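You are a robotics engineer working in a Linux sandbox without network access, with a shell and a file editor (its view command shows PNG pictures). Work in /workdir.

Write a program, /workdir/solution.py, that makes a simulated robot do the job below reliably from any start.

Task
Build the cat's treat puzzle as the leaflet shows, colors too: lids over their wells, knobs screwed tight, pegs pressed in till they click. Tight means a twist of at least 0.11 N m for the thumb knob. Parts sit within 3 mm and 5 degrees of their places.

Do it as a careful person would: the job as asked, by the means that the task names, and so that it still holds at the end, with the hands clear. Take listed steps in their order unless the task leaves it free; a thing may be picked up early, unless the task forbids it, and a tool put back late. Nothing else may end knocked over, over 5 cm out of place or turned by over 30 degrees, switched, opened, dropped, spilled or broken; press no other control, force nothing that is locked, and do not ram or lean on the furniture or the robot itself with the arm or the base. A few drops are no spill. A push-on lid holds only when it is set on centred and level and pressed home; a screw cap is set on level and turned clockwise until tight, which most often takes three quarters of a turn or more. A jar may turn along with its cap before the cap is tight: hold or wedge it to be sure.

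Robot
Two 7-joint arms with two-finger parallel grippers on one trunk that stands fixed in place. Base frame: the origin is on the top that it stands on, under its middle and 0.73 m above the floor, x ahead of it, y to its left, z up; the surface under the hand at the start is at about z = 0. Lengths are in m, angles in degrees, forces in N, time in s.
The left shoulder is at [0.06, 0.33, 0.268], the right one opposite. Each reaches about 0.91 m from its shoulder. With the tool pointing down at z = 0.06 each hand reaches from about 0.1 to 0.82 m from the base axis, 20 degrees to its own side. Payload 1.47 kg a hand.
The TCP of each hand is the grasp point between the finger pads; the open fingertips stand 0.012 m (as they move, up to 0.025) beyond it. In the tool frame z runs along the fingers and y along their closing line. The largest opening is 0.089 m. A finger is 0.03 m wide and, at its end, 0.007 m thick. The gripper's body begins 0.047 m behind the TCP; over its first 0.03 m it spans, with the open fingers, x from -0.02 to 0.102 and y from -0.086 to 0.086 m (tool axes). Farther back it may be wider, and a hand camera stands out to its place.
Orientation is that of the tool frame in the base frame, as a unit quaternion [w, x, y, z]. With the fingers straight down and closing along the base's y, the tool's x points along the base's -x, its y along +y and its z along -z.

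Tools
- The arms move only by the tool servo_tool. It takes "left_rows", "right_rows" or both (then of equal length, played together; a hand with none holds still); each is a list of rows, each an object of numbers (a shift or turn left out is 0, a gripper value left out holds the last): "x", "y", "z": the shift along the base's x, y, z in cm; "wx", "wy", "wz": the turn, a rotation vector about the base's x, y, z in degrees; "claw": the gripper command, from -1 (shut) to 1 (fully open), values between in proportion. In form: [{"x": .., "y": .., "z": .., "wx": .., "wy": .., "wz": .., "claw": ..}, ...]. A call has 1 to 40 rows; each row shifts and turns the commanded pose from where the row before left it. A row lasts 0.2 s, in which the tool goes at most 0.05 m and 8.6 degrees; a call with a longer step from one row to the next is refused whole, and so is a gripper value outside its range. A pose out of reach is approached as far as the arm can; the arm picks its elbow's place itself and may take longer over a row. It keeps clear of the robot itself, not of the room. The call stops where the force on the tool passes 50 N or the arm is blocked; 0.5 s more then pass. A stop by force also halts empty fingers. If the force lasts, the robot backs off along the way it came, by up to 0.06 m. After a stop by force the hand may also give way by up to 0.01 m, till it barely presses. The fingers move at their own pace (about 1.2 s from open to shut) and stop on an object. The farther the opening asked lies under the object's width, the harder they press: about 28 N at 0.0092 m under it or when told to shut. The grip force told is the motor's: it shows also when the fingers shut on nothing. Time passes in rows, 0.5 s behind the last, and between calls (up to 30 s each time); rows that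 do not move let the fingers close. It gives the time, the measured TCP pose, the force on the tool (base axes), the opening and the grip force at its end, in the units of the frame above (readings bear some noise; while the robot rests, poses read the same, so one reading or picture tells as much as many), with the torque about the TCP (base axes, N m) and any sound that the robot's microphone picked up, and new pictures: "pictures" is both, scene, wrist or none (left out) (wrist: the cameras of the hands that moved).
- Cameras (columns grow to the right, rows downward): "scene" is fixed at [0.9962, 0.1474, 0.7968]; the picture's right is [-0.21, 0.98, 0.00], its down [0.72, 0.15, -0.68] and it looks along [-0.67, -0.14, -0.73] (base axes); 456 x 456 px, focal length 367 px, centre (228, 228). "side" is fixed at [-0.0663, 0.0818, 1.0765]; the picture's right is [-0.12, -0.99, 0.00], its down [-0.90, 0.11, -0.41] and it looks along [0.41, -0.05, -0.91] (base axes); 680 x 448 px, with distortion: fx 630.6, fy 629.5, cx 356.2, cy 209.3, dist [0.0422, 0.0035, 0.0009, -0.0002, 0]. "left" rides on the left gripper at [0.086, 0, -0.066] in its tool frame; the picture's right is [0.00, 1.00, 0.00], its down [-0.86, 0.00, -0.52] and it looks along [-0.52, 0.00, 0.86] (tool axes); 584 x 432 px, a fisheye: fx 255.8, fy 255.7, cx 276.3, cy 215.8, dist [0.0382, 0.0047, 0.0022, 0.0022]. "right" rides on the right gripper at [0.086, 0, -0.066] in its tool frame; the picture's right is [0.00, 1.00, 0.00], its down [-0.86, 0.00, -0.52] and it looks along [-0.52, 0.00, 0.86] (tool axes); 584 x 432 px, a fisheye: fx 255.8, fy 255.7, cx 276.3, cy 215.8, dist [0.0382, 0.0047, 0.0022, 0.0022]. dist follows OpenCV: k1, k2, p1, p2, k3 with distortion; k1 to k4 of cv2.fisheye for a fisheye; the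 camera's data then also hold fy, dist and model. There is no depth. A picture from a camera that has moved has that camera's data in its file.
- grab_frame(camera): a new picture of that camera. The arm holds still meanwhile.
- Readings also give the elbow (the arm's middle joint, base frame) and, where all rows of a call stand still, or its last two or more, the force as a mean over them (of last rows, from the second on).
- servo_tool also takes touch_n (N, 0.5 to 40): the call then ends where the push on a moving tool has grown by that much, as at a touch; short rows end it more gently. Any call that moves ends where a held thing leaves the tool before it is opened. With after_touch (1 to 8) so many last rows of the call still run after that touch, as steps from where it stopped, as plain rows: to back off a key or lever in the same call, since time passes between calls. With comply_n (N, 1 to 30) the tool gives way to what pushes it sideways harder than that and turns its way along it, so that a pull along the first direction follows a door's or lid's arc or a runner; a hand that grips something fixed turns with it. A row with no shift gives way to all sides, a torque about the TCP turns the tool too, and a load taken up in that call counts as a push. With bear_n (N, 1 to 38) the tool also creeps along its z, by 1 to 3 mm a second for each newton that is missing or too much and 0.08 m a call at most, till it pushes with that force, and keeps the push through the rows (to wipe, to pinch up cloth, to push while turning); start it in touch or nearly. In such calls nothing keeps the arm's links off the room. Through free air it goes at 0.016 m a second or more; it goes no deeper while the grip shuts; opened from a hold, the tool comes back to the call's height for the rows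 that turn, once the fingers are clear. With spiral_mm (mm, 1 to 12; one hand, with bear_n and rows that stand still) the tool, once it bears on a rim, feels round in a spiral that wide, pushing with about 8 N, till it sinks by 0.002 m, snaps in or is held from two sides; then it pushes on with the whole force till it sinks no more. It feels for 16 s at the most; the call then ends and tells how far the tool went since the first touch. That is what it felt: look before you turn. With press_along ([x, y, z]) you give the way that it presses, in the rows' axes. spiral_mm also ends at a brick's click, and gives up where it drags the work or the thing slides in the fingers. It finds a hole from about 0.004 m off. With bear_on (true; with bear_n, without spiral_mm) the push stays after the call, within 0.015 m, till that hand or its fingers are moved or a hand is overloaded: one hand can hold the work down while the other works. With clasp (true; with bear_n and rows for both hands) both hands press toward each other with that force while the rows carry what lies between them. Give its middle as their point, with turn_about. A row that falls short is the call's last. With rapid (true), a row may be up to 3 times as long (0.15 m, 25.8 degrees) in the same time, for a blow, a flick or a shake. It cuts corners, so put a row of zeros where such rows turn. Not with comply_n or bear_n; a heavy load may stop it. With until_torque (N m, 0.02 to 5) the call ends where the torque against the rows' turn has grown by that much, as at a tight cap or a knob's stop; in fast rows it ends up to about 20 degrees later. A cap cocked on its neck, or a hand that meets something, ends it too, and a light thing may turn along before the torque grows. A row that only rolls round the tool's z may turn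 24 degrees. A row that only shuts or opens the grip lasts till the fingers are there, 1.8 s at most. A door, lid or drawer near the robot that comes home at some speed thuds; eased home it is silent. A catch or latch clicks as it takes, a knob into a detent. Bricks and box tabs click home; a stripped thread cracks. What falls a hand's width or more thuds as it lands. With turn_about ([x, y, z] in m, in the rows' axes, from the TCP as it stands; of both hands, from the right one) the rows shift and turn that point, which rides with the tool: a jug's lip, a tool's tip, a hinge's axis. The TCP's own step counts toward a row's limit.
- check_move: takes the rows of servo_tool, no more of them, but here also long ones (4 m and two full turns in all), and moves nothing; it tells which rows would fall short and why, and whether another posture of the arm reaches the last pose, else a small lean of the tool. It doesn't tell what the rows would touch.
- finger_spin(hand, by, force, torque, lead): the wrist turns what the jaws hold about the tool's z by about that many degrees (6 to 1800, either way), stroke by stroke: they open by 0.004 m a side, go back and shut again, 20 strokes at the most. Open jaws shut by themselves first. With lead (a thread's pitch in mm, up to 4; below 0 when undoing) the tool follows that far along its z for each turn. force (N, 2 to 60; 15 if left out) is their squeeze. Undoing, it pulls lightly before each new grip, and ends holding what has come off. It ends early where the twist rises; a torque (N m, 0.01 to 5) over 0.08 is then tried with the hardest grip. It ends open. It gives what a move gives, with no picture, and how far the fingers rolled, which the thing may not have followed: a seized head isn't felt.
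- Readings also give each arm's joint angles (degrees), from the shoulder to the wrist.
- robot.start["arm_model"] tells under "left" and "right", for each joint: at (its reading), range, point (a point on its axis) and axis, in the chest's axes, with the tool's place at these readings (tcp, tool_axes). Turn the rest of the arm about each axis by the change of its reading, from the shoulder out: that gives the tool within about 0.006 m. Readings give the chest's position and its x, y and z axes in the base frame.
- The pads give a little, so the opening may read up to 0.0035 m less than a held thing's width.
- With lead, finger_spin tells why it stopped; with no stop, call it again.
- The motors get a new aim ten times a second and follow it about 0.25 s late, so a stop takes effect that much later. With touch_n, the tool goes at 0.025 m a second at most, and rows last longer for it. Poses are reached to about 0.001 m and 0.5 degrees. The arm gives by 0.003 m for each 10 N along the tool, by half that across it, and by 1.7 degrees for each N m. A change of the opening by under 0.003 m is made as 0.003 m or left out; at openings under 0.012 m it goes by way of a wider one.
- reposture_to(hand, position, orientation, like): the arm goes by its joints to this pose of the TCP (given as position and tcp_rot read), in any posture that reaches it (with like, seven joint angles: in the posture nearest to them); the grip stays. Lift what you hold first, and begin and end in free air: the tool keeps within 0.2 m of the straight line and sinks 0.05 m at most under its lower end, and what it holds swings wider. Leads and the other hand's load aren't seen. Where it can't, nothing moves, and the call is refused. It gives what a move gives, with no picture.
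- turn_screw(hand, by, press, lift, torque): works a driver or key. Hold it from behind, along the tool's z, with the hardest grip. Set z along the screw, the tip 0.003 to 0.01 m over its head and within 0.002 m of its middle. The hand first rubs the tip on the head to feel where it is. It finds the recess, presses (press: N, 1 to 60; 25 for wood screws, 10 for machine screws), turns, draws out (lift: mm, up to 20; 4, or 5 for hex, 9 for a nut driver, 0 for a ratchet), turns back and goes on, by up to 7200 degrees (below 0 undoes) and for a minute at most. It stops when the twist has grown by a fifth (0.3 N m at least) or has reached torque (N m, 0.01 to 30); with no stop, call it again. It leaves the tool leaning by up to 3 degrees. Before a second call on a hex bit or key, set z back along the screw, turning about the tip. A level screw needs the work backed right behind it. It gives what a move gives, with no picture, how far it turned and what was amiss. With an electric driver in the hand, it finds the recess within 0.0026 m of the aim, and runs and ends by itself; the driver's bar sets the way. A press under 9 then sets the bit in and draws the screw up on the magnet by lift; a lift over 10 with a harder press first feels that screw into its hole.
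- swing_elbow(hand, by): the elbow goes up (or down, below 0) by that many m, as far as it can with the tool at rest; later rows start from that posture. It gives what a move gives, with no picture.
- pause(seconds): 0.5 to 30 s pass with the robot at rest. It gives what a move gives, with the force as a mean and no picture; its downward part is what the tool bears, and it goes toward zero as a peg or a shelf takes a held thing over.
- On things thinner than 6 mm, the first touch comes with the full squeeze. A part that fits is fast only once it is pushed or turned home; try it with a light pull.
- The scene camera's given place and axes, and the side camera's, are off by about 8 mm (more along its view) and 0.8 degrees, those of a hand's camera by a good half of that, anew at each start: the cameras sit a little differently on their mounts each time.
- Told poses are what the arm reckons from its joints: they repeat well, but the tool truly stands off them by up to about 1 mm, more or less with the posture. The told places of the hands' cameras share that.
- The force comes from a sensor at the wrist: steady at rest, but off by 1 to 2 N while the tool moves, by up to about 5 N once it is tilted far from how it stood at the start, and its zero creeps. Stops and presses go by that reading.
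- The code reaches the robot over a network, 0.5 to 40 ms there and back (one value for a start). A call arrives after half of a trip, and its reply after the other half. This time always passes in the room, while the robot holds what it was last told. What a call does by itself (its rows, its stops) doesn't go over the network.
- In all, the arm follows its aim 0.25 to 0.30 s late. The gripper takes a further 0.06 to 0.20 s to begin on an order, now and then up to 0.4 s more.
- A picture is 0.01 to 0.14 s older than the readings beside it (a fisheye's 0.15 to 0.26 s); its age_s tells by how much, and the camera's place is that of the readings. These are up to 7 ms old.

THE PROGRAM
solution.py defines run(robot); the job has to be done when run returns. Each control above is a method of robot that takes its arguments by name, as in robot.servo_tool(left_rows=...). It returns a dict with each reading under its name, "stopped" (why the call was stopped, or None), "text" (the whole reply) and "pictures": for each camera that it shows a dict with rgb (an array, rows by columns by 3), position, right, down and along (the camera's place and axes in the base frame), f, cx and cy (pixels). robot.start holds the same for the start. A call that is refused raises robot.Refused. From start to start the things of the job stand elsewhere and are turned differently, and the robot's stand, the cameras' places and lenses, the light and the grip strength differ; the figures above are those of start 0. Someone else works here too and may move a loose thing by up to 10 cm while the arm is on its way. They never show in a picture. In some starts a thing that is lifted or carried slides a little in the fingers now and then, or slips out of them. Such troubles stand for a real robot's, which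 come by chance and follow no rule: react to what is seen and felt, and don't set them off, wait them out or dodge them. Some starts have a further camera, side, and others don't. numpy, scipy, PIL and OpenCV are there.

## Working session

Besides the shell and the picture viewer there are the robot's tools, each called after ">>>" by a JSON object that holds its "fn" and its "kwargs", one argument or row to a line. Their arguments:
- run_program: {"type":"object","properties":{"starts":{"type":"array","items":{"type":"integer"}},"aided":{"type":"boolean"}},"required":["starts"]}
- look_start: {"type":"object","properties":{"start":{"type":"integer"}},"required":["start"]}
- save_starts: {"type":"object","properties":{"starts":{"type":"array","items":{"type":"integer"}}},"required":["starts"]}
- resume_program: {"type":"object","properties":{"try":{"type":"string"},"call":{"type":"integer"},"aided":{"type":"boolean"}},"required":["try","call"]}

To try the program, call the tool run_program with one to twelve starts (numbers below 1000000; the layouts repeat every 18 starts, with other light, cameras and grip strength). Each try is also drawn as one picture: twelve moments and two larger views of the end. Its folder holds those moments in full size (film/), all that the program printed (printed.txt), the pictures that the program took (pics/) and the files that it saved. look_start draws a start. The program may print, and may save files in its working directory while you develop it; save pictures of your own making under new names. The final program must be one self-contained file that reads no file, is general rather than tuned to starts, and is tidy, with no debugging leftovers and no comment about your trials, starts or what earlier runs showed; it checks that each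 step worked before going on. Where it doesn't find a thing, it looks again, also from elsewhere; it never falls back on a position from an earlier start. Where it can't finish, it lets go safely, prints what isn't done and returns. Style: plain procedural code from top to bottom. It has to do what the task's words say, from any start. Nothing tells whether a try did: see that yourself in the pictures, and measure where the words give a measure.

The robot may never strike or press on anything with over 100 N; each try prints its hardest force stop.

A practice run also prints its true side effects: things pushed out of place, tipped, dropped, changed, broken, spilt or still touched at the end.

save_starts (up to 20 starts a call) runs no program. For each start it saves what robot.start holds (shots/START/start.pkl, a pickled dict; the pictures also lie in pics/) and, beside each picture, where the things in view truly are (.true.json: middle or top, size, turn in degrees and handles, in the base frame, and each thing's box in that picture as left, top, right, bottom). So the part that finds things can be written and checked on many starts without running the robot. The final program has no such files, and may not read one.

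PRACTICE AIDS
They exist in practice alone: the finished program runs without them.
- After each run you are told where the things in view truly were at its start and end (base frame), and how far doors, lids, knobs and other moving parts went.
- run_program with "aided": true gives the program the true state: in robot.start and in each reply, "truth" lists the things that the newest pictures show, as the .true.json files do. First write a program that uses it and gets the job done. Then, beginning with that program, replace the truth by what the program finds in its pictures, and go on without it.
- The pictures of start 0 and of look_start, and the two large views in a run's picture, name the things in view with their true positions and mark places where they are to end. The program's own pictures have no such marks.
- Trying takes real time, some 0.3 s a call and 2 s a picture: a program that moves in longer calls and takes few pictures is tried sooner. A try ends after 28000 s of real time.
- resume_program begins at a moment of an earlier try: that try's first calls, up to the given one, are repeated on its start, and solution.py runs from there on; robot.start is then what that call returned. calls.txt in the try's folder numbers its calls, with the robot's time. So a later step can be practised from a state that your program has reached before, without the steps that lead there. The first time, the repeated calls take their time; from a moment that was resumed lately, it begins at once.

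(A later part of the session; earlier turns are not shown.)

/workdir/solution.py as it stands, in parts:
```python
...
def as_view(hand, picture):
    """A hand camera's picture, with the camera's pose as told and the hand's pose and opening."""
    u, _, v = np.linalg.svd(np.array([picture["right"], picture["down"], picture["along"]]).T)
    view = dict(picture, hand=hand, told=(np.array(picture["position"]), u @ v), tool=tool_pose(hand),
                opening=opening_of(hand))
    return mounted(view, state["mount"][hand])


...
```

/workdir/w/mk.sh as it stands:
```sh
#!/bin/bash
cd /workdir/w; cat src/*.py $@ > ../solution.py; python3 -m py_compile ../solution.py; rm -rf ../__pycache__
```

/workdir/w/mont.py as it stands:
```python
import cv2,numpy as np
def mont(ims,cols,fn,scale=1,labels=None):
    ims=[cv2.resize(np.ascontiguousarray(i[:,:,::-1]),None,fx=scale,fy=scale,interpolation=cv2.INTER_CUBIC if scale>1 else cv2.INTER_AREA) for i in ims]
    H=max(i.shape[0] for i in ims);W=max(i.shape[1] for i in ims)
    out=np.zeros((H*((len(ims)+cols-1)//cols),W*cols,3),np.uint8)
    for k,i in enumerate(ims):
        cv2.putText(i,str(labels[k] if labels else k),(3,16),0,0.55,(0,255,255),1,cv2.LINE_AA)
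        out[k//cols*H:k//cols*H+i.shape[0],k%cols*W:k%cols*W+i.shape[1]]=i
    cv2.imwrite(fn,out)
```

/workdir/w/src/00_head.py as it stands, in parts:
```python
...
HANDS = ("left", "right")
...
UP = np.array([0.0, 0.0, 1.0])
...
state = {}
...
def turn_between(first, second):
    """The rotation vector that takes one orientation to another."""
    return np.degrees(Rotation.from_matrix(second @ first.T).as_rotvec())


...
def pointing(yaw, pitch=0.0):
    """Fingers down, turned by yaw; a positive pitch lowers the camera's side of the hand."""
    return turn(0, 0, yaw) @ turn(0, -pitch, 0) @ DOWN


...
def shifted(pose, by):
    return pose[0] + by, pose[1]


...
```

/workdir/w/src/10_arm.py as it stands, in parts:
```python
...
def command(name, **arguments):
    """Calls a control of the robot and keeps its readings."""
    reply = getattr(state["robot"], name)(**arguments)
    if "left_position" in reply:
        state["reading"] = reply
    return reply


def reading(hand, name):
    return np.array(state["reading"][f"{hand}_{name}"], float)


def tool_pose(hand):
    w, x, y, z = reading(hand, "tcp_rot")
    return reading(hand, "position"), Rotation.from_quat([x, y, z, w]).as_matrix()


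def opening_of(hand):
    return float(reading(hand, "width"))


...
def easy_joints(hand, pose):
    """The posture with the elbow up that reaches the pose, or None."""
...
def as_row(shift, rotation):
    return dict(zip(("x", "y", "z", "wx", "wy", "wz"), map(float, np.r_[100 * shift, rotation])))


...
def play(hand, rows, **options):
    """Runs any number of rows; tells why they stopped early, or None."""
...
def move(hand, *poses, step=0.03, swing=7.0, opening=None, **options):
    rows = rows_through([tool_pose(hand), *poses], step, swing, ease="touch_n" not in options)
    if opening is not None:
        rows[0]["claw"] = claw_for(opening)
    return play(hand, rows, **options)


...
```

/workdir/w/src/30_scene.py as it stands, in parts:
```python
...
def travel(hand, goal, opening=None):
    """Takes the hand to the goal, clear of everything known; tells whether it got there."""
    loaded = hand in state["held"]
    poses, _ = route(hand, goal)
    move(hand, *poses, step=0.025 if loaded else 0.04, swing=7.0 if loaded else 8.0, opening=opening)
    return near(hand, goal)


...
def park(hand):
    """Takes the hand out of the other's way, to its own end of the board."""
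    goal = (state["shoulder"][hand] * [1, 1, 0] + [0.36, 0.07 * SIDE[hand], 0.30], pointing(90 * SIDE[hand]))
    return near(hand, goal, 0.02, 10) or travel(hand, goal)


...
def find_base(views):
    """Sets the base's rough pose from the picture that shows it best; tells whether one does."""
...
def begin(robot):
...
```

View /workdir/w/v.png

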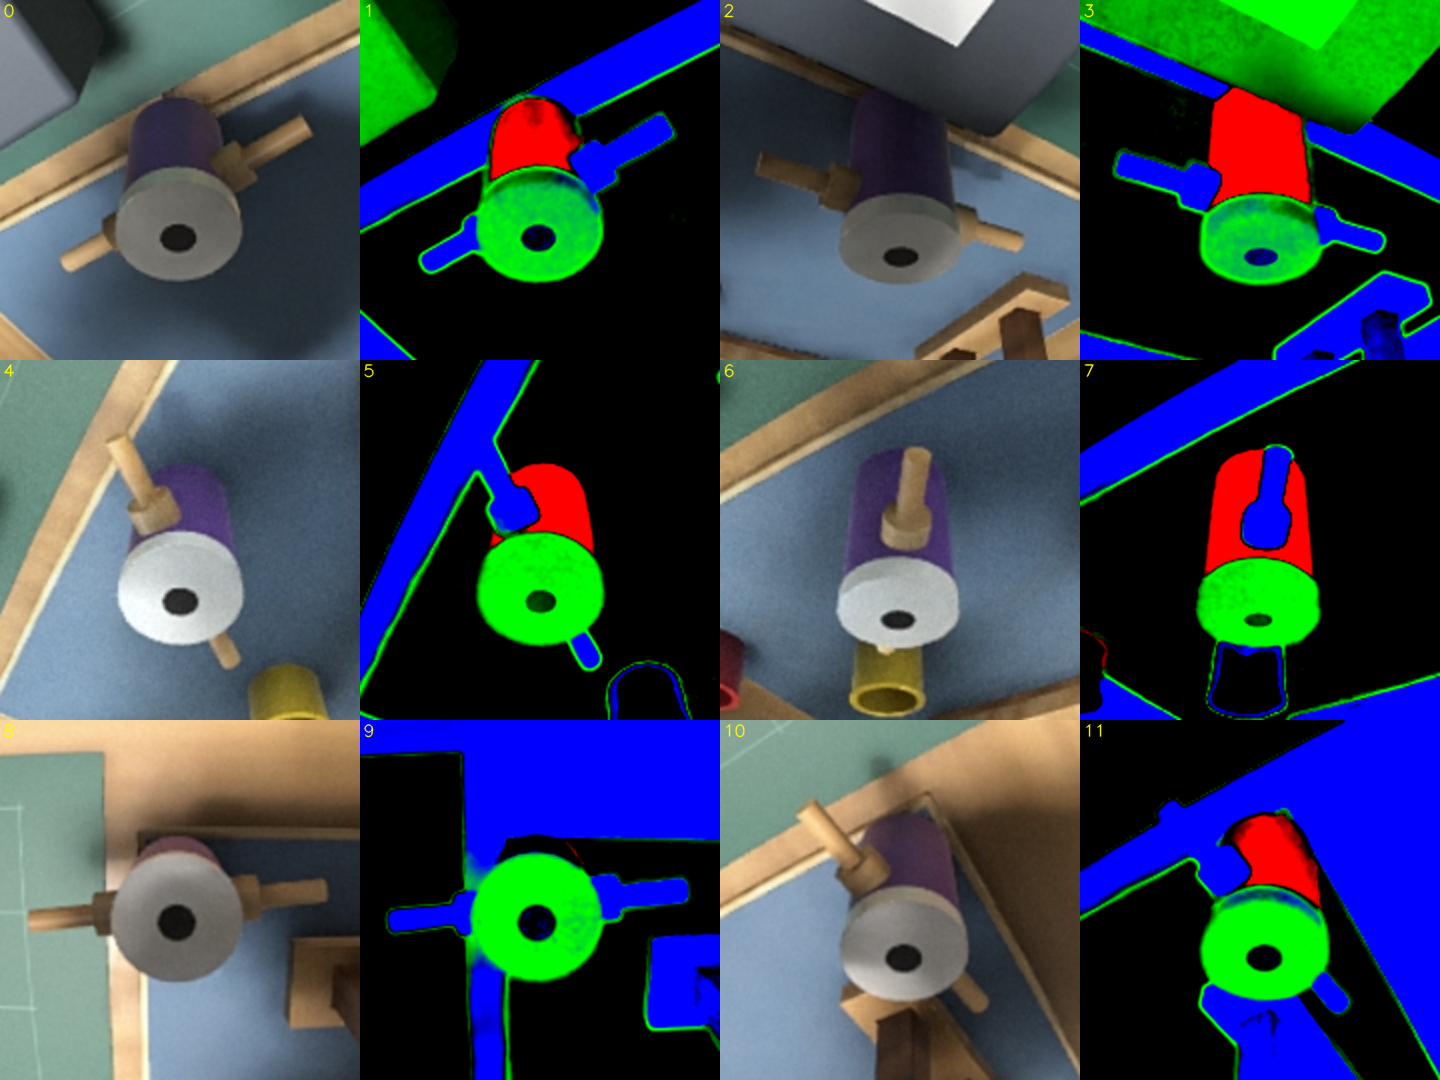

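```bash
cd /workdir/w; cat > dev_e1.py <<'E'
def show(tag,h,goal=None):
    p=tool_pose(h);r=state['reading']
    e='' if goal is None else f"err {((p[0]-goal[0])*1000).round(2)} {turn_between(goal[1],p[1]).round(2)}"
    print(tag,round(r['time'],1),p[0].round(4),e,'F',reading(h,'contact_force').round(1),'w',opening_of(h),r['stopped'])
def run(robot):
    begin(robot)
    find_base([as_view(h,robot.start['pictures'][h]) for h in HANDS])
    park('left');h='right'
    g=(np.array([0.303,-0.068,0.10]),pointing(0));move(h,shifted(g,UP*.1),g,opening=0.0);show('over',h,g)
    for k in range(2):
        play(h,[{}]);show('zero',h,g)
    for k in range(2):
        move(h,g);show('again',h,g)
    for d in([.0003,0,0],[0,.0003,0],[0,0,.0003],[-.001,0,0]):
        g=shifted(g,np.array(d));play(h,[as_row(np.array(d),np.zeros(3))]);show('step',h,g)
    command('pause',seconds=0.5);show('pause',h,g)
    move(h,(np.array([0.303,-0.068,0.070]),pointing(0)))
    for st in(0.004,0.001):
        move(h,shifted(tool_pose(h),-UP*0.02),step=st,touch_n=3);show('touch',h);print(state['reading']['text'][:300])
        command('pause',seconds=0.5);show('pause',h)
        move(h,shifted(tool_pose(h),UP*0.006));show('up',h)
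    move(h,shifted(tool_pose(h),UP*0.14))
    for flip in (0,1):
        c=np.array([0.33,-0.22,0.16])
        R=pointing(90,45) if not flip else pointing(-90,-45)
        L=pointing(-90,45)
        print('axes',R[:,2].round(2),R[:,0].round(2),L[:,2].round(2),L[:,0].round(2))
        gr=(c-R[:,2]*0.017,R);tip=c-L[:,2]*0.018;gl=(tip-L[:,2]*0.025,L)
        print(travel('right',gr,0.018),reading('right','joint angles'),easy_joints('right',gr));show('R',h,gr)
        print(travel('left',shifted(gl,-L[:,2]*0.08),0.035),reading('left','joint angles'))
        print(command('check_move',left_rows=[as_row(L[:,2]*0.02,np.zeros(3))]*5)['text'][:400])
        move('left',gl,step=0.01,touch_n=5);show('L','left',gl);show('R',h,gr)
        command('grab_frame',camera='left');command('grab_frame',camera='right');command('grab_frame',camera='scene')
        move('left',shifted(gl,-L[:,2]*0.12));park('left')
E
./mk.sh dev_e1.py
```

```text
(no output)
```

>>> {"fn": "run_program", "kwargs": {
  "starts": [0]
}}

```text
start 0: the program ran to its end; ended at 80 s after 37 calls; force stops 0; side effects: none; picture: runs/007_start0/film.png
truly, at the start (base frame, m): treat cup middle [0.206, 0.254, 0.028], turned 70.0 degrees; treat cup middle [0.206, 0.095, 0.028], turned -101.0 degrees; treat cup middle [0.253, 0.356, 0.028], turned 134.0 degrees; swivel lid middle [0.554, -0.324, 0.013], turned 61.0 degrees; swivel lid middle [0.361, -0.35, 0.015], turned 167.0 degrees; forked post middle [0.475, 0.35, 0.059], turned -90.0 degrees; forked post middle [0.475, 0.28, 0.059], turned -90.0 degrees; tipping drum middle [0.326, 0.447, 0.045], turned -176.0 degrees; tall peg middle [0.491, -0.097, 0.018], turned 125.0 degrees; short peg middle [0.339, -0.218, 0.018],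 turned 51.0 degrees; short peg middle [0.429, -0.347, 0.018], turned -114.0 degrees; tall peg middle [0.377, -0.247, 0.018], turned 86.0 degrees; thumb knob middle [0.22, -0.133, 0.019], turned 33.0 degrees; thumb knob middle [0.213, -0.246, 0.019], turned 65.0 degrees; puzzle base middle [0.365, 0.05, 0.033], turned -90.0 degrees; treat puzzle leaflet middle [0.657, 0.05, 0.133], turned -90.0 degrees
truly, at the end (base frame, m): treat cup middle [0.206, 0.254, 0.028], turned 70.0 degrees; treat cup middle [0.206, 0.095, 0.028], turned -101.0 degrees; treat cup middle [0.253, 0.356, 0.028], turned 134.0 degrees; swivel lid middle [0.554, -0.324, 0.013], turned 61.0 degrees; swivel lid middle [0.361, -0.35, 0.015], turned 167.0 degrees; forked post middle [0.475, 0.35, 0.059], turned -90.0 degrees; forked post middle [0.475, 0.28, 0.059], turned -90.0 degrees; tipping drum middle [0.326, 0.447, 0.045], turned -176.0 degrees; tall peg middle [0.491, -0.097, 0.018], turned 125.0 degrees; short peg middle [0.339, -0.218, 0.018], turned 52.0 degrees; short peg middle [0.429, -0.347, 0.018], turned -114.0 degrees; tall peg middle [0.377, -0.247, 0.018], turned 86.0 degrees; thumb knob middle [0.22, -0.133, 0.019], turned 33.0 degrees; thumb knob middle [0.213, -0.246, 0.019], turned 65.0 degrees; puzzle base middle [0.365, 0.05, 0.033], turned -90.0 degrees; blue project board middle [0.36, 0.05, 0.013], turned -90.0 degrees
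n row 5 (right hand): the force on the tool changed by as much as was asked; the commanded pose now lies on the row's line, as far along as the tool got
time: 18.8
left_position: [0.4194, 0.4002, 0.3006]
left_tcp_rot: [0.001, -0.706, 0.708, 0.001]
left_contact_force: [0.2, 0.2, -0.1]
left_ft_torque: [-0.03, 0.03, -0.01]
left_width: 0.0888
left_grip_force: 0.0
left_joint angles: [22.5, -25.2, -27.5, 126.3, -11.8, 76.7, -90.0]
left_elbow: [-0.0072, 0.
pause 19.9 [ 0.3028 -0.0681  0.0581]  F [0.  0.2 0. ] w 0.0 None
up 20.6 [ 0.3026 -0.0684  0.0643]  F [-0.2  0.1 -0.3] w 0.0 None
touch 22.9 [ 0.3027 -0.0681  0.0581]  F [-0.2 -0.2  0.5] w 0.0 stopped in row 8 (right hand): the force on the tool changed by as much as was asked; the commanded pose now lies on the row's line, as far along as the tool got
time: 22.9
left_position: [0.4194, 0.4002, 0.3006]
left_tcp_rot: [0.001, -0.706, 0.708, 0.001]
left_contact_force: [-0.1, -0.2, -0.1]
left_ft_torque: [0.02, -0.01, -0.01]
left_width: 0.0888
left_grip_force: 0.0
left_joint angles: [22.5, -25.2, -27.5, 126.3, -11.8, 76.7, -90.0]
left_elbow: [-0.0072, 
pause 23.9 [ 0.3027 -0.068   0.0581]  F [-0.1  0.1  0.1] w 0.0 None
up 24.7 [ 0.3025 -0.0681  0.0645]  F [-0.1  0.  -0.3] w 0.0 None
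axes [ 0.    0.71 -0.71] [-0.   -0.71 -0.71] [ 0.   -0.71 -0.71] [-0.    0.71 -0.71]
True [  1.1 -28.7 -12.3 160.5  43.4  64.3  55.5] [  8.41977869 -30.21357996 -19.14763744 161.1221      40.54051565
  61.8123357   58.0471952 ]
R 35.4 [ 0.3306 -0.2336  0.1715] err [ 0.6  -1.58 -0.52] [-0.03  0.32 -0.13] F [0.  0.2 0. ] w 0.0181 None
True [ 22.   -6.3  32.6 132.5  66.5  29.4  92.3]
every row is in reach
L 46.9 [ 0.3313 -0.1897  0.1902] err [ 1.3  -0.11 -0.21] [ 0.18  0.07 -0.47] F [0.4 0.2 0.4] w 0.0351 None
R 46.9 [ 0.3306 -0.2334  0.1716] err [ 0.6  -1.38 -0.42] [-0.1   0.24 -0.16] F [-0.2  0.   0. ] w 0.0181 None
axes [-0.    0.71 -0.71] [-0.    0.71  0.71] [ 0.   -0.71 -0.71] [-0.    0.71 -0.71]
True [  31.7  -38.5  -42.2  162.7   25.2   53.4 -109.4] [   8.41554989  -30.21461304  -19.15310613  161.12777363   40.53567263
   61.81227188 -121.95969273]
R 61.5 [ 0.3307 -0.231   0.1721] err [0.7  1.02 0.08] [-0.18 -0.11  0.04] F [-0.2 -0.1  0. ] w 0.0181 None
True [ 26.2  -5.9  28.5 132.2  65.8  29.3  92.2]
every row is in reach
L 71.6 [ 0.3299 -0.1899  0.1902] err [-0.1  -0.31 -0.21] [-0.15 -0.07  0.03] F [-0.1  0.3  0.3] w 0.0351 None
R 71.6 [ 0.3305 -0.231   0.1721] err [0.5  1.02 0.08] [-0.18 -0.11  0.04] F [0.  0.  0.1] w 0.0181 None
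```

```bash
cd /workdir/runs/007_start0; head -12 printed.txt; ls pics; cd /workdir/w; python3 -c "
from mont import *;import glob
mont([cv2.imread(f)[:,:,::-1] for f in sorted(glob.glob('../runs/007_start0/pics/*.png'))[-6:]],3,'v.png')"
```

```text
over 8.8 [ 0.3027 -0.0679  0.0999] err [-0.3  0.1 -0.1] [-0.11  0.    0.  ] F [-0.2 -0.1  0.3] w 0.0 None
zero 9.6 [ 0.303  -0.0681  0.1003] err [ 0.  -0.1  0.3] [ 0.   -0.11 -0.11] F [-0.4  0.   0.2] w 0.0 None
zero 10.3 [ 0.303  -0.0681  0.1003] err [ 0.  -0.1  0.3] [ 0.   -0.11 -0.11] F [-0.2 -0.1  0.1] w 0.0 None
again 11.1 [ 0.303  -0.0681  0.1003] err [ 0.  -0.1  0.3] [ 0.   -0.11 -0.11] F [-0.4 -0.1  0.1] w 0.0 None
again 11.9 [ 0.303  -0.0683  0.0993] err [ 0.  -0.3 -0.7] [ 0.    0.   -0.11] F [-0.1  0.2  0. ] w 0.0 None
step 12.7 [ 0.3031 -0.0682  0.0995] err [-0.2 -0.2 -0.5] [ 0.   -0.11 -0.11] F [-0.2  0.1  0. ] w 0.0 None
step 13.4 [ 0.3031 -0.0682  0.0994] err [-0.2 -0.5 -0.6] [ 0.   -0.11 -0.11] F [-0.1  0.3  0. ] w 0.0 None
step 14.2 [ 0.3029 -0.0671  0.1004] err [-0.4  0.6  0.1] [ 0.   -0.11 -0.11] F [ 0.   0.1 -0.1] w 0.0 None
step 15.0 [ 0.3029 -0.0672  0.1003] err [0.6 0.5 0. ] [ 0.   -0.11 -0.11] F [0.1 0.  0. ] w 0.0 None
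pause 16.0 [ 0.3029 -0.0672  0.1003] err [0.6 0.5 0. ] [ 0.   -0.11 -0.11] F [0.  0.1 0. ] w 0.0 None
touch 18.8 [ 0.3027 -0.0682  0.0582]  F [0.1 0.1 0. ] w 0.0 stopped in row 5 (right hand): the force on the tool changed by as much as was asked; the commanded pose now lies on the row's line, as far along as the tool got
time: 18.8
000_left.json
000_left.png
000_right.json
000_right.png
000_scene.json
000_scene.png
000_side.json
000_side.png
030_left.json
030_left.png
031_right.json
031_right.png
032_scene.json
032_scene.png
042_left.json
042_left.png
043_right.json
043_right.png
044_scene.json
044_scene.png
```

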